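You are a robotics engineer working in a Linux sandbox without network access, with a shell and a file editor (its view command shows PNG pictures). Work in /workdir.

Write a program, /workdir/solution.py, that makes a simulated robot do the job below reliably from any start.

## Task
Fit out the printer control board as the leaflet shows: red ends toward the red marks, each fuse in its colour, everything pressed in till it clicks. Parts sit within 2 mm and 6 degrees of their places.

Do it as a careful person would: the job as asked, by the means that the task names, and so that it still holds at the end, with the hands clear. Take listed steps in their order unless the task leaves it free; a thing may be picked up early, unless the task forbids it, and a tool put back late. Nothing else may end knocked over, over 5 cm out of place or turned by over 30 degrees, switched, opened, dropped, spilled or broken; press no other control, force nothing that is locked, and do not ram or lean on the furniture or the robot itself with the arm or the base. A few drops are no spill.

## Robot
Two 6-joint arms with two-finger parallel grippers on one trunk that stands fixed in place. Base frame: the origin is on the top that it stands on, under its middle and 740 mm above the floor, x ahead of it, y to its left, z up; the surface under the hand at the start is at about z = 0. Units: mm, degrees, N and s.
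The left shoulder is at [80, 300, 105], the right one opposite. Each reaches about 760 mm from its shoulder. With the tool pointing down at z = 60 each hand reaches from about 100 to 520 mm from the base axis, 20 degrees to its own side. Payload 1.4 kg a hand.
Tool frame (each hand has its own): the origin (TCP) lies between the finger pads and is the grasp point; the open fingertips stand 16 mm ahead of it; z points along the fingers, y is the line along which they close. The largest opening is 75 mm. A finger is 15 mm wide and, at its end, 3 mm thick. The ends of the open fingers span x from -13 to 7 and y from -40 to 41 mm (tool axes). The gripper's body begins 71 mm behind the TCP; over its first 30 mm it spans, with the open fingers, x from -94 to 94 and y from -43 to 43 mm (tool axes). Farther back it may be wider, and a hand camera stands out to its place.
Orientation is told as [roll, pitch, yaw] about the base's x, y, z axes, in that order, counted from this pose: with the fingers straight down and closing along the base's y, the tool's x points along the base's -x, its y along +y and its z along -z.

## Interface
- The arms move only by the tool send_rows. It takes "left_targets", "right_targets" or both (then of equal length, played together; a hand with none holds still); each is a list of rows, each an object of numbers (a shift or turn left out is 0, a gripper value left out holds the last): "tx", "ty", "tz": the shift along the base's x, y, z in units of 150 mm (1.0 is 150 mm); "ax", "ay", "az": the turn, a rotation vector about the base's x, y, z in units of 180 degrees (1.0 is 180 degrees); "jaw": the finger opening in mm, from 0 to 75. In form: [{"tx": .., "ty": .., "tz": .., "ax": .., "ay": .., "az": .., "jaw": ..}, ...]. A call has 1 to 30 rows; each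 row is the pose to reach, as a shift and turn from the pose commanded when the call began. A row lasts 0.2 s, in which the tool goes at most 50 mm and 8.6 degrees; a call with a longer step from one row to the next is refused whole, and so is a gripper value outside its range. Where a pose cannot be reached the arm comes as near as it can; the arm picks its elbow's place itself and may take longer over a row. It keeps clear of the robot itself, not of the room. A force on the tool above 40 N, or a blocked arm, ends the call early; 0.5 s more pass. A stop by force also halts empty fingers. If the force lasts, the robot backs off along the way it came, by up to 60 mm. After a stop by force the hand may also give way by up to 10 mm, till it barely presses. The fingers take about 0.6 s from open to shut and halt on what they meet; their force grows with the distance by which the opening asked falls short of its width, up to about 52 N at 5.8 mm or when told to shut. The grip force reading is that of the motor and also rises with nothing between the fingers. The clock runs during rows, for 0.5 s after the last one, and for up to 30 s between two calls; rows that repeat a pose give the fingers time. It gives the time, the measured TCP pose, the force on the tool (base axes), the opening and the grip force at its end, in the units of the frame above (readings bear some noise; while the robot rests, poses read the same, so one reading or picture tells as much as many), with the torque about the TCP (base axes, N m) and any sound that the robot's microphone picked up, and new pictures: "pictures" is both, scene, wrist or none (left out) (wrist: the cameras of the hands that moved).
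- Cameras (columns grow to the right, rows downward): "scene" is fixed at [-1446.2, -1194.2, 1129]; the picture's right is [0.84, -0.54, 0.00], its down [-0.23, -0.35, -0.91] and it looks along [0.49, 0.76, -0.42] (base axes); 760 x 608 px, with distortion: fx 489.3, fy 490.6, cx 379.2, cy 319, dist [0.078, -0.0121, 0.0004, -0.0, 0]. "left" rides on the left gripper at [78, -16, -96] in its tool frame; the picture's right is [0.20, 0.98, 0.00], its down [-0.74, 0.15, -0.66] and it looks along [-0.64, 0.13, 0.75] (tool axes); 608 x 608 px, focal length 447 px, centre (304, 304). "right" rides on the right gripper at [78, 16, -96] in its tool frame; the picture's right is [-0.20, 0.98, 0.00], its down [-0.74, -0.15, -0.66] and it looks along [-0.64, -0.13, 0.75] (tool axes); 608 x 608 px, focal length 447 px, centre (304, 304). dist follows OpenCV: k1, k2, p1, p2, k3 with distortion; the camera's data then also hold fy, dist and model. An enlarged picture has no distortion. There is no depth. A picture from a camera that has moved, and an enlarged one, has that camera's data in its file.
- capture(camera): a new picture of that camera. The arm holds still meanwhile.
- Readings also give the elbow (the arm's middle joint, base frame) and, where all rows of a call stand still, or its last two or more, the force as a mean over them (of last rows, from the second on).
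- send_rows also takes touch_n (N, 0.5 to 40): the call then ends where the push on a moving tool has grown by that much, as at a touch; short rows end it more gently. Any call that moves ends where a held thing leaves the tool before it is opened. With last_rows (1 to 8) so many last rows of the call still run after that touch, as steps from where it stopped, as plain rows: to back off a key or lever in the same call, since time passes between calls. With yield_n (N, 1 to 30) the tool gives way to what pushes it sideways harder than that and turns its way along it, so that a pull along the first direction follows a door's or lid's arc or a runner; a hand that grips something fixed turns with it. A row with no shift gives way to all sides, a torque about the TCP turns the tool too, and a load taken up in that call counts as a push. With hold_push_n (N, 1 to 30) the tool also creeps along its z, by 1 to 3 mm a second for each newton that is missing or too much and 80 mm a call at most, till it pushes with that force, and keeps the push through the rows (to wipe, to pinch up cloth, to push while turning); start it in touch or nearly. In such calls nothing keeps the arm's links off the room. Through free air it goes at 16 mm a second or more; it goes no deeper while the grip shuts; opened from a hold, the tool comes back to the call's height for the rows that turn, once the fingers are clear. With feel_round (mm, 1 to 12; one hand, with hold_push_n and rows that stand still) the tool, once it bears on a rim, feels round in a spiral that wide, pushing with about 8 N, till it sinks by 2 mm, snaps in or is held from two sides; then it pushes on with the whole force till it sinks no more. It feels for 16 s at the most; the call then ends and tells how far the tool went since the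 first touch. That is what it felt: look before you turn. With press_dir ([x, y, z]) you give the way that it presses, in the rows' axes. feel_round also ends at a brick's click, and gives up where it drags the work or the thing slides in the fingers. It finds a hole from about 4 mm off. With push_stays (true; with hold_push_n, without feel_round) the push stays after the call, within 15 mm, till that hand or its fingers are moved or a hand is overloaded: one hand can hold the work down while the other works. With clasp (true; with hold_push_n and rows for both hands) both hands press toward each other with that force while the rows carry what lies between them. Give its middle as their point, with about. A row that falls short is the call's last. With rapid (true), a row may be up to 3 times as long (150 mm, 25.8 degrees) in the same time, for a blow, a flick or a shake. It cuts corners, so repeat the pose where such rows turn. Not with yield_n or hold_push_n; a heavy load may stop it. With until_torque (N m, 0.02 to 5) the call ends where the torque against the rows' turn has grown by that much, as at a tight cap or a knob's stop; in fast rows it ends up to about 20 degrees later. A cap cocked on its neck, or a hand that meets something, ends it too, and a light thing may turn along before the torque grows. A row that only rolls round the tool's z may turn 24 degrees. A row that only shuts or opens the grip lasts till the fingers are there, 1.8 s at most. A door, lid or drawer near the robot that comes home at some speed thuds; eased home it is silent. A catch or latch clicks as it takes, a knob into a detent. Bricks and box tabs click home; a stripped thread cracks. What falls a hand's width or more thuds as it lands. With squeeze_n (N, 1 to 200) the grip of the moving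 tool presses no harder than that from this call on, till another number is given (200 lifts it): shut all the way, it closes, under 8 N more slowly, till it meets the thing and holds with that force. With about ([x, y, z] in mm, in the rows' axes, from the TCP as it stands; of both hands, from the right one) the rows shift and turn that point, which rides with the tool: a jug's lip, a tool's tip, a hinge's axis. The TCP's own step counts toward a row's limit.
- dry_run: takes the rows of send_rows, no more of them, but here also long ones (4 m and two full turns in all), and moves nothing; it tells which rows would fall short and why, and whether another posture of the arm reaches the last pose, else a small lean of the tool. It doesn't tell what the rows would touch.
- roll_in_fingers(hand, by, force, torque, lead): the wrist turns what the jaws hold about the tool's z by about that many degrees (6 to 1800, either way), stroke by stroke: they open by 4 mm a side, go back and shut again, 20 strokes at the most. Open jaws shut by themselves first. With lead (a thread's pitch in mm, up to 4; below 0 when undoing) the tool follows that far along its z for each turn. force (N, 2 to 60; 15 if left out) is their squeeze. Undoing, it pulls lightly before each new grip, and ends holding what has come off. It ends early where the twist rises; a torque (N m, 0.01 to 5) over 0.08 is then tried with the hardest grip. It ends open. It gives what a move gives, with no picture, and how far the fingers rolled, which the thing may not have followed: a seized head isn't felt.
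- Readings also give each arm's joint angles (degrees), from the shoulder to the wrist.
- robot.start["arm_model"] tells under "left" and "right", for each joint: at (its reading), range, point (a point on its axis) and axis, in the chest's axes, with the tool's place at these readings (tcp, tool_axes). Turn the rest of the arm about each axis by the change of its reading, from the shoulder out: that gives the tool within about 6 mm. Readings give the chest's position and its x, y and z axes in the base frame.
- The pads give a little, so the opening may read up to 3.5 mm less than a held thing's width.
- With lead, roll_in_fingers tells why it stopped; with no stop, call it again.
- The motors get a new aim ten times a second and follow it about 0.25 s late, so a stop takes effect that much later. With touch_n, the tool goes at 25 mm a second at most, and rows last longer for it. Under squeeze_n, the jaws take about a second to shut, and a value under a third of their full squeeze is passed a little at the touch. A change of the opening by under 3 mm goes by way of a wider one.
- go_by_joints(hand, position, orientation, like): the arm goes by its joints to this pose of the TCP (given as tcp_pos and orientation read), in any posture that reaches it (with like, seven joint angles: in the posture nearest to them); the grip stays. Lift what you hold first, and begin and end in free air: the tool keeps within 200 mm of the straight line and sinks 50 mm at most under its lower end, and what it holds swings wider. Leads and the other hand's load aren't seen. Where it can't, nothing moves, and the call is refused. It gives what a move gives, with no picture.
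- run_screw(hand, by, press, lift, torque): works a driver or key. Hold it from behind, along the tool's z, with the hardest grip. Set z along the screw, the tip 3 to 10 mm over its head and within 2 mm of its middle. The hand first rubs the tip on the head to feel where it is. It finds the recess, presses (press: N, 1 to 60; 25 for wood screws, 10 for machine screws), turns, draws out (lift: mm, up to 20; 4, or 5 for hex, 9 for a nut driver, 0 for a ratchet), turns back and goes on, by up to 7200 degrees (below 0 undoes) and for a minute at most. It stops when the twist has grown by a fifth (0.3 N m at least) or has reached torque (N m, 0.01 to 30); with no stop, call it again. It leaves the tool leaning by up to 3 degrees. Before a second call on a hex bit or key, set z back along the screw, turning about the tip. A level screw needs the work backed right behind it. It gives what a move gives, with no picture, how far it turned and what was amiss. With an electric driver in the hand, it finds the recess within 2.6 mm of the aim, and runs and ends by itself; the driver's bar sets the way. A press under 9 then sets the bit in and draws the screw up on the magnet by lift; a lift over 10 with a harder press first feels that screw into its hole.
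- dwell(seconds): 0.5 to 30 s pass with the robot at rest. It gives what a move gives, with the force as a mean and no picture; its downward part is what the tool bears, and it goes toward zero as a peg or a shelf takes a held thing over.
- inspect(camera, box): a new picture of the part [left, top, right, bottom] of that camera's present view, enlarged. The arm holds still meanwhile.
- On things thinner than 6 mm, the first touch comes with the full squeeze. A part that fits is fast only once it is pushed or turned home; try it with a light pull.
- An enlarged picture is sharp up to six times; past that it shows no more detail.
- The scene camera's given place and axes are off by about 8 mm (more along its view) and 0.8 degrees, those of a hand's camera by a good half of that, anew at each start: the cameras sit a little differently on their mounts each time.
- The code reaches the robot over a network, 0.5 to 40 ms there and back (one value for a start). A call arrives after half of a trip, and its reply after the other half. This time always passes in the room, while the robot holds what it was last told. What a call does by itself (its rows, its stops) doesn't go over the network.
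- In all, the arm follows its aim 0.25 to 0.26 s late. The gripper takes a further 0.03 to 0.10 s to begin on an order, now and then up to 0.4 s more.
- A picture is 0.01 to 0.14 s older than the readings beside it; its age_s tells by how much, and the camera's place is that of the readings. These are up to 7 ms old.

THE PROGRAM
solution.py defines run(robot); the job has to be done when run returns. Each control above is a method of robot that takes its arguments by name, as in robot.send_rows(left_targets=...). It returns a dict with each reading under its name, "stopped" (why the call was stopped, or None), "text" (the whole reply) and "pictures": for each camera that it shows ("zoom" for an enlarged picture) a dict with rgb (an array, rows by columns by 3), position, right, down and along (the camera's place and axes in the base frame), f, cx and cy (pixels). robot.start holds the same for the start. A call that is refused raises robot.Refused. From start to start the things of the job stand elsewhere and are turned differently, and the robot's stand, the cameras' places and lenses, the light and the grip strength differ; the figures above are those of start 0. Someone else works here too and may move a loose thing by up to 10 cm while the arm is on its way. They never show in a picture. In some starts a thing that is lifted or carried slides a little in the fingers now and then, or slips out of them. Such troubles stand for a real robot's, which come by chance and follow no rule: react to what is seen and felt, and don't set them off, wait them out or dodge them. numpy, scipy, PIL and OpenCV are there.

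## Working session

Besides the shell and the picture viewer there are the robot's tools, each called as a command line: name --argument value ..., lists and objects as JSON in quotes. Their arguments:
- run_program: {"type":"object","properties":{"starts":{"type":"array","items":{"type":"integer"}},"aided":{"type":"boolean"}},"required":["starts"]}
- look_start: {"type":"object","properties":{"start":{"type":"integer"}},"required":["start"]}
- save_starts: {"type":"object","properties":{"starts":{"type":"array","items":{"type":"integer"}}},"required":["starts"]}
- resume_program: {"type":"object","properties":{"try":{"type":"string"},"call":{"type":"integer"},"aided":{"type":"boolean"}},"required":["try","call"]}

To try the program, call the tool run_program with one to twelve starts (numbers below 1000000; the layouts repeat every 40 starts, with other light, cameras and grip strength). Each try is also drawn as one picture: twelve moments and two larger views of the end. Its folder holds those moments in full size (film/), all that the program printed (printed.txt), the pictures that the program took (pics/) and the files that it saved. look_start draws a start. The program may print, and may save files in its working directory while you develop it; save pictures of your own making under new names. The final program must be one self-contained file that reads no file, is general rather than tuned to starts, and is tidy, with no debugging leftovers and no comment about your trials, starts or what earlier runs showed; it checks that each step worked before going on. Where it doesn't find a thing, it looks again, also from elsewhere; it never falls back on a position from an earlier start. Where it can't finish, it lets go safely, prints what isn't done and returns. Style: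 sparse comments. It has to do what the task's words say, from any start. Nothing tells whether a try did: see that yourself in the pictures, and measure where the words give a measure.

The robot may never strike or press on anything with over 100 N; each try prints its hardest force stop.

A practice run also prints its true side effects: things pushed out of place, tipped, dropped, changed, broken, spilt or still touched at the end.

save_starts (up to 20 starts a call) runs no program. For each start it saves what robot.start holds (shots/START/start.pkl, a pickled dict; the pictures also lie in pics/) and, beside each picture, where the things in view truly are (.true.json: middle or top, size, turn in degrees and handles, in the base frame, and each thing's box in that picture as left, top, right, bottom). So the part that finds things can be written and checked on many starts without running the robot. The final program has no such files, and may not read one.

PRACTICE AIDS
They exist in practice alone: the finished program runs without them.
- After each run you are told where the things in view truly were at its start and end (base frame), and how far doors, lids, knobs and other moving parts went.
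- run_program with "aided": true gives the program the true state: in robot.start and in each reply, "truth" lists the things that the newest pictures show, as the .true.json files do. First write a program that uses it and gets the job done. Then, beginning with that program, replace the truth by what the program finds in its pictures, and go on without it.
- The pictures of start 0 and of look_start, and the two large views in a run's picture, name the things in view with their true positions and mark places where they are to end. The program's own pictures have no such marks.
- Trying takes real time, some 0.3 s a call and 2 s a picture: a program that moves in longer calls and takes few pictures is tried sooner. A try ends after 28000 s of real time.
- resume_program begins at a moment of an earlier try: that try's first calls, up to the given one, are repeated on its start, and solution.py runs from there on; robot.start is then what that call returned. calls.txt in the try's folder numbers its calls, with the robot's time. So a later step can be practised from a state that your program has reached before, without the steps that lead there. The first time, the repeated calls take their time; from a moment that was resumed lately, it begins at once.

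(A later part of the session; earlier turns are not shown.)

run_program --starts '[13,14,15,16,17,18,19,20,21,22,23,24]' --aided true

```text
start 13: the program ran to its end; ended at 64 s after 46 calls; force stops 0; side effects: none; picture: runs/024_start13/film.png
truly, at the start (base frame, mm): control board middle [238.0, -6.0, 25.0], turned -33.0 degrees; stepper driver middle [548.0, 354.0, 11.0], turned 145.0 degrees; stepper driver middle [372.0, 318.0, 17.0], turned -173.0 degrees; stepper driver middle [340.0, 392.0, 17.0], turned 2.0 degrees; terminal block middle [257.0, -289.0, 18.0], turned 100.0 degrees; wireless module middle [504.0, -227.0, 7.0], turned 114.0 degrees; fan bridge middle [367.0, -375.0, 25.0], turned -91.0 degrees; driver tray middle [356.0, 286.0, 7.0], turned -95.0 degrees; fuse tray middle [348.0, -285.0, 7.0], turned -90.0 degrees; control board leaflet middle [611.0, 57.0, 133.0], turned -91.0 degrees; label feeder middle [319.0, -710.0, 38.0], turned -90.0 degrees; shipping label middle [286.0, -710.0, 75.0], turned -90.0 degrees; cloth tray middle [388.0, 725.0, 13.0], turned -90.0 degrees
truly, at the end (base frame, mm): control board middle [238.0, -6.0, 25.0], turned -33.0 degrees; stepper driver middle [548.0, 354.0, 11.0], turned 145.0 degrees; stepper driver middle [372.0, 318.0, 17.0], turned -173.0 degrees; stepper driver middle [293.0, 389.0, 17.0], turned -108.0 degrees; stepper driver middle [340.0, 392.0, 17.0], turned 2.0 degrees; fan bridge middle [367.0, -375.0, 25.0], turned -91.0 degrees; driver tray middle [356.0, 286.0, 7.0], turned -95.0 degrees; fuse tray middle [348.0, -285.0, 7.0], turned -90.0 degrees; shipping label middle [286.0, -710.0, 75.0], turned -90.0 degrees; cable clip packet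 middle [148.0, -675.0, 13.0], turned -86.0 degrees; label feeder middle [319.0, -710.0, 38.0], turned -90.0 degrees; printed pulley middle [48.0, -680.0, 13.0], turned -90.0 degrees; green wiping cloth middle [106.0, 732.0, 23.0], its own corners [[67.0, 837.0, 2.0], [71.0, 749.0, 1.0], [171.0, 653.0, 1.0], [78.0, 778.0, 24.0]], 18% lying open; cloth tray middle [388.0, 725.0, 13.0], turned -90.0 degrees; printed house middle [148.0, -770.0, 20.0], turned -96.0 degrees

start 14: the program ran to its end; ended at 62 s after 46 calls; force stops 0; side effects: none; picture: runs/024_start14/film.png
truly, at the start (base frame, mm): control board middle [282.0, 35.0, 25.0], turned 4.0 degrees; stepper driver middle [566.0, 245.0, 11.0], turned 111.0 degrees; stepper driver middle [398.0, 149.0, 11.0], turned -107.0 degrees; stepper driver middle [418.0, 197.0, 7.0], turned 103.0 degrees; terminal block middle [368.0, -60.0, 12.0], turned 172.0 degrees; wireless module middle [281.0, -415.0, 13.0], turned -1.0 degrees; fan bridge middle [446.0, -301.0, 25.0], turned -20.0 degrees; fuse tray middle [298.0, -285.0, 7.0], turned -90.0 degrees; driver tray middle [292.0, 302.0, 7.0], turned -89.0 degrees; control board leaflet middle [572.0, -9.0, 133.0], turned -88.0 degrees; label feeder middle [269.0, -710.0, 38.0], turned -90.0 degrees; shipping label middle [236.0, -710.0, 75.0], turned -90.0 degrees
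truly, at the end (base frame, mm): control board middle [282.0, 35.0, 25.0], turned 4.0 degrees; stepper driver middle [285.0, 453.0, 8.0], turned 94.0 degrees; stepper driver middle [566.0, 245.0, 11.0], turned 111.0 degrees; terminal block middle [368.0, -60.0, 12.0], turned 172.0 degrees; wireless module middle [281.0, -415.0, 13.0], turned -1.0 degrees; fan bridge middle [446.0, -301.0, 25.0], turned -20.0 degrees; driver tray middle [292.0, 302.0, 7.0], turned -89.0 degrees; fuse tray middle [298.0, -285.0, 7.0], turned -90.0 degrees; shipping label middle [236.0, -710.0, 75.0], turned -90.0 degrees; label feeder middle [269.0, -710.0, 38.0], turned -90.0 degrees; cable clip packet middle [98.0, -675.0, 13.0], turned -86.0 degrees; cloth tray middle [338.0, 725.0, 13.0], turned -90.0 degrees; printed pulley middle [-2.0, -680.0, 13.0], turned -90.0 degrees; green wiping cloth middle [56.0, 732.0, 23.0], its own corners [[17.0, 837.0, 2.0], [21.0, 749.0, 1.0], [121.0, 653.0, 1.0], [28.0, 778.0, 24.0]], 18% lying open; printed house middle [98.0, -770.0, 20.0], turned -96.0 degrees

start 15: the program ran to its end; ended at 63 s after 46 calls; force stops 0; side effects: none; picture: runs/024_start15/film.png
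truly, at the start (base frame, mm): control board middle [318.0, 160.0, 25.0], turned -90.0 degrees; red fuse middle [409.0, 182.0, 2.0], turned 117.0 degrees; terminal block middle [214.0, -46.0, 7.0], turned 137.0 degrees; terminal block middle [343.0, -146.0, 18.0], turned -1.0 degrees; fan bridge middle [448.0, 25.0, 25.0], turned 69.0 degrees; driver tray middle [347.0, 449.0, 7.0], turned -93.0 degrees; fuse tray middle [348.0, -135.0, 7.0], turned -90.0 degrees; control board leaflet middle [619.0, 198.0, 133.0], turned -90.0 degrees; label feeder middle [319.0, -560.0, 38.0], turned -90.0 degrees; shipping label middle [286.0, -560.0, 75.0], turned -90.0 degrees; cable clip packet middle [148.0, -525.0, 13.0], turned -86.0 degrees; printed house middle [148.0, -620.0, 20.0], turned -96.0 degrees; printed pulley middle [48.0, -530.0, 13.0], turned -90.0 degrees
truly, at the end (base frame, mm): control board middle [318.0, 160.0, 25.0], turned -90.0 degrees; stepper driver middle [338.0, 536.0, 17.0], turned -134.0 degrees; stepper driver middle [243.0, 288.0, 11.0], turned -152.0 degrees; stepper driver middle [200.0, 285.0, 11.0], turned -63.0 degrees; stepper driver middle [263.0, 390.0, 17.0], turned -37.0 degrees; terminal block middle [214.0, -46.0, 7.0], turned 137.0 degrees; fan bridge middle [448.0, 25.0, 25.0], turned 69.0 degrees; shipping label middle [286.0, -560.0, 75.0], turned -90.0 degrees; driver tray middle [347.0, 449.0, 7.0], turned -93.0 degrees; cable clip packet middle [148.0, -525.0, 13.0], turned -86.0 degrees; label feeder middle [319.0, -560.0, 38.0], turned -90.0 degrees; printed pulley middle [48.0, -530.0, 13.0], turned -90.0 degrees; printed house middle [148.0, -620.0, 20.0], turned -96.0 degrees; printed cube middle [48.0, -620.0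, 18.0], turned -82.0 degrees; fuse tray middle [348.0, -135.0, 7.0], turned -90.0 degrees; white carton left top flap middle [224.0, -765.0, 9.0], turned to 0.0 degrees (shut 90.0, open 0.0)
truly, parts that move: white carton left top flap turns from 90 (shut) to 0 (open) degrees: 0 at the start, 0 to 0 on the way, 0 at the end; white carton left wall turns from 90 (shut) to 0 (open) degrees: 2 at the start, 2 to 2 on the way, 2 at the end

start 16: the program ran to its end; ended at 63 s after 46 calls; force stops 0; side effects: none; picture: runs/024_start16/film.png
truly, at the start (base frame, mm): control board middle [356.0, 168.0, 25.0], turned -88.0 degrees; stepper driver middle [480.0, 283.0, 11.0], turned -43.0 degrees; stepper driver middle [198.0, 286.0, 11.0], turned 78.0 degrees; red fuse middle [251.0, -320.0, 2.0], turned -158.0 degrees; terminal block middle [531.0, -175.0, 12.0], turned -43.0 degrees; fan bridge middle [363.0, -273.0, 25.0], turned 82.0 degrees; fuse tray middle [342.0, -119.0, 7.0], turned -89.0 degrees; driver tray middle [336.0, 485.0, 7.0], turned -90.0 degrees; control board leaflet middle [632.0, 199.0, 133.0], turned -90.0 degrees; label feeder middle [319.0, -560.0, 38.0], turned -90.0 degrees; shipping label middle [286.0, -560.0, 75.0], turned -90.0 degrees; cable clip packet middle [148.0, -525.0, 13.0], turned -86.0 degrees; printed house middle [148.0, -620.0, 20.0], turned -96.0 degrees; printed pulley middle [48.0, -530.0, 13.0], turned -90.0 degrees
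truly, at the end (base frame, mm): control board middle [356.0, 168.0, 25.0], turned -88.0 degrees; stepper driver middle [271.0, 463.0, 17.0], turned 164.0 degrees; stepper driver middle [361.0, 467.0, 17.0], turned -81.0 degrees; stepper driver middle [198.0, 286.0, 11.0], turned 78.0 degrees; red fuse middle [251.0, -320.0, 2.0], turned -158.0 degrees; terminal block middle [484.0, -104.0, 12.0], turned 44.0 degrees; wireless module middle [491.0, -61.0, 7.0], turned -90.0 degrees; fan bridge middle [363.0, -273.0, 25.0], turned 82.0 degrees; shipping label middle [286.0, -560.0, 75.0], turned -90.0 degrees; cable clip packet middle [148.0, -525.0, 13.0], turned -86.0 degrees; label feeder middle [319.0, -560.0, 38.0], turned -90.0 degrees; driver tray middle [336.0, 485.0, 7.0], turned -90.0 degrees; printed pulley middle [48.0, -530.0, 13.0], turned -90.0 degrees; printed house middle [148.0, -620.0, 20.0], turned -96.0 degrees; printed cube middle [48.0, -620.0, 18.0], turned -82.0 degrees; fuse tray middle [342.0, -119.0, 7.0], turned -89.0 degrees
truly, parts that move: white carton left top flap turns from 90 (shut) to 0 (open) degrees: 0 at the start, 0 to 0 on the way, 0 at the end; white carton left wall turns from 90 (shut) to 0 (open) degrees: 2 at the start, 2 to 2 on the way, 2 at the end; white carton front top flap turns from 90 (shut) to 0 (open) degrees: 0 at the start, 0 to 0 on the way, 0 at the end; white carton left bottom flap turns from 90 (shut) to 0 (open) degrees: 0 at the start, 0 to 0 on the way, 0 at the end

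start 17: the program ran to its end; ended at 63 s after 46 calls; force stops 0; side effects: none; picture: runs/024_start17/film.png
truly, at the start (base frame, mm): control board middle [380.0, -133.0, 25.0], turned 42.0 degrees; stepper driver middle [205.0, 177.0, 11.0], turned -178.0 degrees; stepper driver middle [374.0, 197.0, 17.0], turned 134.0 degrees; stepper driver middle [292.0, 44.0, 17.0], turned -139.0 degrees; stepper driver middle [321.0, 141.0, 17.0], turned -177.0 degrees; stepper driver middle [576.0, 185.0, 11.0], turned 174.0 degrees; red fuse middle [173.0, -453.0, 2.0], turned 171.0 degrees; blue fuse middle [379.0, -390.0, 8.0], turned 28.0 degrees; terminal block middle [498.0, -353.0, 12.0], turned 75.0 degrees; terminal block middle [113.0, -597.0, 12.0], turned 71.0 degrees; wireless module middle [312.0, -576.0, 12.0], turned 76.0 degrees; fan bridge middle [459.0, -562.0, 22.0], turned -120.0 degrees; fuse tray middle [348.0, -435.0, 7.0], turned -90.0 degrees; driver tray middle [348.0, 155.0, 7.0], turned -90.0 degrees; control board leaflet middle [625.0, -132.0, 133.0], turned -92.0 degrees; cloth tray middle [388.0, 575.0, 13.0], turned -90.0 degrees
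truly, at the end (base frame, mm): control board middle [380.0, -133.0, 25.0], turned 42.0 degrees; stepper driver middle [205.0, 177.0, 11.0], turned -178.0 degrees; stepper driver middle [374.0, 197.0, 17.0], turned 134.0 degrees; stepper driver middle [292.0, 44.0, 17.0], turned -139.0 degrees; stepper driver middle [321.0, 141.0, 17.0], turned -177.0 degrees; stepper driver middle [576.0, 185.0, 11.0], turned 174.0 degrees; red fuse middle [173.0, -453.0, 2.0], turned 171.0 degrees; blue fuse middle [379.0, -390.0, 8.0], turned 28.0 degrees; terminal block middle [498.0, -353.0, 12.0], turned 75.0 degrees; wireless module middle [312.0, -576.0, 12.0], turned 76.0 degrees; fan bridge middle [459.0, -562.0, 22.0], turned -120.0 degrees; fuse tray middle [348.0, -435.0, 7.0], turned -90.0 degrees; green wiping cloth middle [106.0, 582.0, 23.0], its own corners [[67.0, 687.0, 2.0], [71.0, 599.0, 1.0], [171.0, 503.0, 1.0], [78.0, 628.0, 24.0]], 18% lying open; cloth tray middle [388.0, 575.0, 13.0], turned -90.0 degrees; driver tray middle [348.0, 155.0, 7.0], turned -90.0 degrees

start 18: the program ran to its end; ended at 63 s after 46 calls; force stops 0; side effects: none; picture: runs/024_start18/film.png
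truly, at the start (base frame, mm): control board middle [321.0, 29.0, 25.0], turned -92.0 degrees; stepper driver middle [435.0, 500.0, 11.0], turned 90.0 degrees; stepper driver middle [435.0, 295.0, 17.0], turned -121.0 degrees; stepper driver middle [433.0, -28.0, 11.0], turned 66.0 degrees; stepper driver middle [437.0, 38.0, 11.0], turned 33.0 degrees; stepper driver middle [257.0, 356.0, 17.0], turned -62.0 degrees; red fuse middle [489.0, -75.0, 2.0], turned -83.0 degrees; blue fuse middle [194.0, 6.0, 2.0], turned -121.0 degrees; terminal block middle [373.0, -195.0, 18.0], turned -124.0 degrees; wireless module middle [444.0, -108.0, 7.0], turned 96.0 degrees; fan bridge middle [482.0, -315.0, 25.0], turned 150.0 degrees; driver tray middle [348.0, 305.0, 7.0], turned -90.0 degrees; fuse tray middle [348.0, -285.0, 7.0], turned -90.0 degrees; control board leaflet middle [619.0, 0.0, 133.0], turned -90.0 degrees; label feeder middle [319.0, -710.0, 38.0], turned -90.0 degrees; shipping label middle [286.0, -710.0, 75.0], turned -90.0 degrees
truly, at the end (base frame, mm): control board middle [321.0, 29.0, 25.0], turned -92.0 degrees; stepper driver middle [435.0, 500.0, 11.0], turned 90.0 degrees; stepper driver middle [435.0, 295.0, 17.0], turned -121.0 degrees; stepper driver middle [433.0, -28.0, 11.0], turned 66.0 degrees; stepper driver middle [437.0, 38.0, 11.0], turned 33.0 degrees; stepper driver middle [257.0, 356.0, 17.0], turned -62.0 degrees; red fuse middle [489.0, -75.0, 2.0], turned -83.0 degrees; blue fuse middle [194.0, 6.0, 2.0], turned -121.0 degrees; terminal block middle [373.0, -195.0, 18.0], turned -124.0 degrees; terminal block middle [267.0, -472.0, 12.0], turned 167.0 degrees; wireless module middle [444.0, -108.0, 7.0], turned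 96.0 degrees; fan bridge middle [482.0, -315.0, 25.0], turned 150.0 degrees; fuse tray middle [348.0, -285.0, 7.0], turned -90.0 degrees; driver tray middle [348.0, 305.0, 7.0], turned -90.0 degrees; shipping label middle [286.0, -710.0, 75.0], turned -90.0 degrees; label feeder middle [319.0, -710.0, 38.0], turned -90.0 degrees

start 19: the program ran to its end; ended at 63 s after 46 calls; force stops 0; side effects: none; picture: runs/024_start19/film.png
truly, at the start (base frame, mm): control board middle [245.0, 33.0, 25.0], turned 98.0 degrees; stepper driver middle [429.0, 342.0, 17.0], turned 82.0 degrees; stepper driver middle [315.0, 405.0, 17.0], turned -145.0 degrees; terminal block middle [201.0, -124.0, 12.0], turned -155.0 degrees; wireless module middle [232.0, -425.0, 13.0], turned -17.0 degrees; fan bridge middle [412.0, -346.0, 25.0], turned 129.0 degrees; driver tray middle [348.0, 305.0, 7.0], turned -90.0 degrees; fuse tray middle [329.0, -320.0, 7.0], turned -92.0 degrees; control board leaflet middle [614.0, 67.0, 133.0], turned -88.0 degrees; label feeder middle [319.0, -710.0, 38.0], turned -90.0 degrees; shipping label middle [286.0, -710.0, 75.0], turned -90.0 degrees; cloth tray middle [388.0, 725.0, 13.0], turned -90.0 degrees
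truly, at the end (base frame, mm): control board middle [245.0, 33.0, 25.0], turned 98.0 degrees; stepper driver middle [429.0, 342.0, 17.0], turned 82.0 degrees; stepper driver middle [266.0, 301.0, 17.0], turned -122.0 degrees; stepper driver middle [200.0, 328.0, 11.0], turned -103.0 degrees; stepper driver middle [315.0, 405.0, 17.0], turned -145.0 degrees; terminal block middle [201.0, -124.0, 12.0], turned -155.0 degrees; terminal block middle [276.0, -112.0, 12.0], turned -159.0 degrees; wireless module middle [232.0, -425.0, 13.0], turned -17.0 degrees; fan bridge middle [412.0, -346.0, 25.0], turned 129.0 degrees; fuse tray middle [329.0, -320.0, 7.0], turned -92.0 degrees; driver tray middle [348.0, 305.0, 7.0], turned -90.0 degrees; shipping label middle [286.0, -710.0, 75.0], turned -90.0 degrees; cable clip packet middle [148.0, -675.0, 13.0], turned -86.0 degrees; label feeder middle [319.0, -710.0, 38.0], turned -90.0 degrees; printed pulley middle [48.0, -680.0, 13.0], turned -90.0 degrees; green wiping cloth middle [106.0, 732.0, 23.0], its own corners [[67.0, 837.0, 2.0], [71.0, 749.0, 1.0], [171.0, 653.0, 1.0], [78.0, 778.0, 24.0]], 18% lying open

start 20: the program ran to its end; ended at 63 s after 46 calls; force stops 0; side effects: none; picture: runs/024_start20/film.png
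truly, at the start (base frame, mm): control board middle [300.0, 100.0, 25.0], turned 169.0 degrees; stepper driver middle [307.0, 219.0, 17.0], turned 89.0 degrees; stepper driver middle [352.0, -65.0, 11.0], turned 67.0 degrees; stepper driver middle [482.0, 250.0, 11.0], turned -129.0 degrees; red fuse middle [393.0, -67.0, 2.0], turned -36.0 degrees; blue fuse middle [477.0, -1.0, 2.0], turned -67.0 degrees; terminal block middle [332.0, -212.0, 18.0], turned 20.0 degrees; terminal block middle [442.0, 27.0, 12.0], turned 87.0 degrees; wireless module middle [209.0, -156.0, 7.0], turned -162.0 degrees; fan bridge middle [296.0, -417.0, 25.0], turned -113.0 degrees; fuse tray middle [364.0, -253.0, 7.0], turned -87.0 degrees; driver tray middle [337.0, 346.0, 7.0], turned -89.0 degrees; control board leaflet middle [628.0, 70.0, 133.0], turned -90.0 degrees; label feeder middle [319.0, -660.0, 38.0], turned -90.0 degrees; shipping label middle [286.0, -660.0, 75.0], turned -90.0 degrees; cable clip packet middle [148.0, -625.0, 13.0], turned -86.0 degrees
truly, at the end (base frame, mm): control board middle [300.0, 100.0, 25.0], turned 169.0 degrees; stepper driver middle [350.0, 573.0, 11.0], turned -45.0 degrees; stepper driver middle [307.0, 219.0, 17.0], turned 89.0 degrees; stepper driver middle [352.0, -65.0, 11.0], turned 67.0 degrees; stepper driver middle [408.0, 519.0, 11.0], turned 8.0 degrees; stepper driver middle [482.0, 250.0, 11.0], turned -129.0 degrees; red fuse middle [393.0, -67.0, 2.0], turned -36.0 degrees; blue fuse middle [477.0, -1.0, 2.0], turned -67.0 degrees; terminal block middle [332.0, -212.0, 18.0], turned 20.0 degrees; terminal block middle [442.0, 27.0, 12.0], turned 87.0 degrees; wireless module middle [209.0, -156.0, 7.0], turned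 -162.0 degrees; fan bridge middle [296.0, -417.0, 25.0], turned -113.0 degrees; driver tray middle [337.0, 346.0, 7.0], turned -89.0 degrees; fuse tray middle [364.0, -253.0, 7.0], turned -87.0 degrees; shipping label middle [286.0, -660.0, 75.0], turned -90.0 degrees; label feeder middle [319.0, -660.0, 38.0], turned -90.0 degrees

start 21: the program ran to its end; ended at 64 s after 46 calls; force stops 0; side effects: none; picture: runs/024_start21/film.png
truly, at the start (base frame, mm): control board middle [314.0, 69.0, 25.0], turned 164.0 degrees; stepper driver middle [392.0, 287.0, 17.0], turned -82.0 degrees; fan bridge middle [311.0, -234.0, 28.0], turned 86.0 degrees; driver tray middle [320.0, 407.0, 7.0], turned -92.0 degrees; control board leaflet middle [561.0, 186.0, 133.0], turned -88.0 degrees; fuse tray middle [257.0, -216.0, 7.0], turned -100.0 degrees; label feeder middle [269.0, -610.0, 38.0], turned -90.0 degrees; shipping label middle [236.0, -610.0, 75.0], turned -90.0 degrees; cable clip packet middle [98.0, -575.0, 13.0], turned -86.0 degrees
truly, at the end (base frame, mm): control board middle [314.0, 69.0, 25.0], turned 164.0 degrees; stepper driver middle [253.0, 509.0, 17.0], turned -95.0 degrees; stepper driver middle [392.0, 287.0, 17.0], turned -82.0 degrees; stepper driver middle [202.0, 421.0, 8.0], turned 174.0 degrees; stepper driver middle [285.0, 424.0, 17.0], turned -137.0 degrees; terminal block middle [242.0, -228.0, 18.0], turned -51.0 degrees; fan bridge middle [311.0, -234.0, 28.0], turned 86.0 degrees; driver tray middle [320.0, 407.0, 7.0], turned -92.0 degrees; shipping label middle [236.0, -610.0, 75.0], turned -90.0 degrees; fuse tray middle [257.0, -216.0, 7.0], turned -100.0 degrees; label feeder middle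 [269.0, -610.0, 38.0], turned -90.0 degrees; cable clip packet middle [98.0, -575.0, 13.0], turned -86.0 degrees; printed pulley middle [-2.0, -580.0, 13.0], turned -90.0 degrees; printed house middle [98.0, -670.0, 20.0], turned -96.0 degrees; control board leaflet middle [561.0, 186.0, 133.0], turned -88.0 degrees; printed cube middle [-2.0, -670.0, 18.0], turned -82.0 degrees
truly, parts that move: white carton left top flap turns from 90 (shut) to 0 (open) degrees: 0 at the start, 0 to 0 on the way, 0 at the end

start 22: the program ran to its end; ended at 62 s after 46 calls; force stops 0; side effects: none; picture: runs/024_start22/film.png
truly, at the start (base frame, mm): control board middle [336.0, 171.0, 25.0], turned -70.0 degrees; stepper driver middle [475.0, 144.0, 11.0], turned -151.0 degrees; stepper driver middle [474.0, 208.0, 11.0], turned 143.0 degrees; terminal block middle [343.0, -159.0, 18.0], turned 115.0 degrees; terminal block middle [424.0, -313.0, 12.0], turned -141.0 degrees; wireless module middle [503.0, -170.0, 7.0], turned -52.0 degrees; fan bridge middle [398.0, -135.0, 28.0], turned -90.0 degrees; driver tray middle [375.0, 459.0, 7.0], turned -93.0 degrees; fuse tray middle [348.0, -135.0, 7.0], turned -90.0 degrees; control board leaflet middle [623.0, 206.0, 133.0], turned -91.0 degrees; label feeder middle [319.0, -560.0, 38.0], turned -90.0 degrees; shipping label middle [286.0, -560.0, 75.0], turned -90.0 degrees; cable clip packet middle [148.0, -525.0, 13.0], turned -86.0 degrees; printed house middle [148.0, -620.0, 20.0], turned -96.0 degrees; printed pulley middle [48.0, -530.0, 13.0], turned -90.0 degrees
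truly, at the end (base frame, mm): control board middle [336.0, 171.0, 25.0], turned -70.0 degrees; stepper driver middle [325.0, 554.0, 17.0], turned 139.0 degrees; stepper driver middle [433.0, 653.0, 11.0], turned 148.0 degrees; terminal block middle [424.0, -313.0, 12.0], turned -141.0 degrees; fan bridge middle [398.0, -135.0, 28.0], turned -90.0 degrees; shipping label middle [286.0, -560.0, 75.0], turned -90.0 degrees; cable clip packet middle [148.0, -525.0, 13.0], turned -86.0 degrees; label feeder middle [319.0, -560.0, 38.0], turned -90.0 degrees; driver tray middle [375.0, 459.0, 7.0], turned -93.0 degrees; printed pulley middle [48.0, -530.0, 13.0], turned -90.0 degrees; printed house middle [148.0, -620.0, 20.0], turned -96.0 degrees; printed cube middle [48.0, -620.0, 18.0], turned -82.0 degrees; fuse tray middle [348.0, -135.0, 7.0], turned -90.0 degrees; white carton left top flap middle [224.0, -765.0, 9.0], turned to 0.0 degrees (shut 90.0, open 0.0); white carton left wall middle [133.0, -765.0, 9.0], turned to 2.0 degrees (shut 90.0, open 0.0); white carton front top flap middle [228.0, -782.0, 2.0], turned to 0.0 degrees (shut 90.0, open 0.0)
truly, parts that move: white carton left top flap turns from 90 (shut) to 0 (open) degrees: 0 at the start, 0 to 0 on the way, 0 at the end; white carton left wall turns from 90 (shut) to 0 (open) degrees: 2 at the start, 2 to 2 on the way, 2 at the end; white carton front top flap turns from 90 (shut) to 0 (open) degrees: 0 at the start, 0 to 0 on the way, 0 at the end; white carton left bottom flap turns from 90 (shut) to 0 (open) degrees: 0 at the start, 0 to 0 on the way, 0 at the end

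start 23: the program ran to its end; ended at 64 s after 46 calls; force stops 0; side effects: none; picture: runs/024_start23/film.png
truly, at the start (base frame, mm): control board middle [318.0, 60.0, 25.0], turned -90.0 degrees; stepper driver middle [406.0, 136.0, 11.0], turned 163.0 degrees; stepper driver middle [498.0, 356.0, 11.0], turned 114.0 degrees; terminal block middle [439.0, -60.0, 7.0], turned -20.0 degrees; wireless module middle [507.0, -223.0, 7.0], turned -173.0 degrees; fan bridge middle [271.0, -263.0, 25.0], turned -7.0 degrees; fuse tray middle [331.0, -241.0, 7.0], turned -86.0 degrees; driver tray middle [319.0, 393.0, 7.0], turned -78.0 degrees; control board leaflet middle [630.0, 122.0, 133.0], turned -91.0 degrees; label feeder middle [319.0, -660.0, 38.0], turned -90.0 degrees; shipping label middle [286.0, -660.0, 75.0], turned -90.0 degrees; cable clip packet middle [148.0, -625.0, 13.0], turned -86.0 degrees
truly, at the end (base frame, mm): control board middle [318.0, 60.0, 25.0], turned -90.0 degrees; stepper driver middle [271.0, 400.0, 17.0], turned 113.0 degrees; terminal block middle [439.0, -60.0, 7.0], turned -20.0 degrees; wireless module middle [507.0, -223.0, 7.0], turned -173.0 degrees; fan bridge middle [271.0, -263.0, 25.0], turned -7.0 degrees; driver tray middle [319.0, 393.0, 7.0], turned -78.0 degrees; fuse tray middle [331.0, -241.0, 7.0], turned -86.0 degrees; shipping label middle [286.0, -660.0, 75.0], turned -90.0 degrees; cable clip packet middle [148.0, -625.0, 13.0], turned -86.0 degrees; label feeder middle [319.0, -660.0, 38.0], turned -90.0 degrees; printed pulley middle [48.0, -630.0, 13.0], turned -90.0 degrees; printed house middle [148.0, -720.0, 20.0], turned -96.0 degrees; printed cube middle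 [48.0, -720.0, 18.0], turned -82.0 degrees

start 24: the program ran to its end; ended at 63 s after 46 calls; force stops 0; side effects: none; picture: runs/024_start24/film.png
truly, at the start (base frame, mm): control board middle [214.0, 120.0, 25.0], turned 172.0 degrees; stepper driver middle [368.0, 159.0, 11.0], turned 150.0 degrees; stepper driver middle [393.0, 357.0, 17.0], turned -28.0 degrees; blue fuse middle [466.0, -209.0, 10.0], turned -175.0 degrees; terminal block middle [196.0, -119.0, 12.0], turned 133.0 degrees; wireless module middle [324.0, -309.0, 13.0], turned 73.0 degrees; fan bridge middle [375.0, -95.0, 25.0], turned 107.0 degrees; fuse tray middle [348.0, -235.0, 7.0], turned -90.0 degrees; driver tray middle [339.0, 388.0, 7.0], turned -90.0 degrees; control board leaflet middle [612.0, 124.0, 133.0], turned -91.0 degrees; label feeder middle [319.0, -660.0, 38.0], turned -90.0 degrees; shipping label middle [286.0, -660.0, 75.0], turned -90.0 degrees; cable clip packet middle [148.0, -625.0, 13.0], turned -86.0 degrees
truly, at the end (base frame, mm): control board middle [214.0, 120.0, 25.0], turned 172.0 degrees; stepper driver middle [364.0, 509.0, 17.0], turned -15.0 degrees; stepper driver middle [393.0, 357.0, 17.0], turned -28.0 degrees; stepper driver middle [523.0, 401.0, 11.0], turned 36.0 degrees; terminal block middle [196.0, -119.0, 12.0], turned 133.0 degrees; wireless module middle [324.0, -309.0, 13.0], turned 73.0 degrees; fan bridge middle [375.0, -95.0, 25.0], turned 107.0 degrees; driver tray middle [339.0, 388.0, 7.0], turned -90.0 degrees; fuse tray middle [348.0, -235.0, 7.0], turned -90.0 degrees; shipping label middle [286.0, -660.0, 75.0], turned -90.0 degrees; cable clip packet middle [148.0, -625.0, 13.0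], turned -86.0 degrees; label feeder middle [319.0, -660.0, 38.0], turned -90.0 degrees; printed pulley middle [48.0, -630.0, 13.0], turned -90.0 degrees; printed house middle [148.0, -720.0, 20.0], turned -96.0 degrees; printed cube middle [48.0, -720.0, 18.0], turned -82.0 degrees
```

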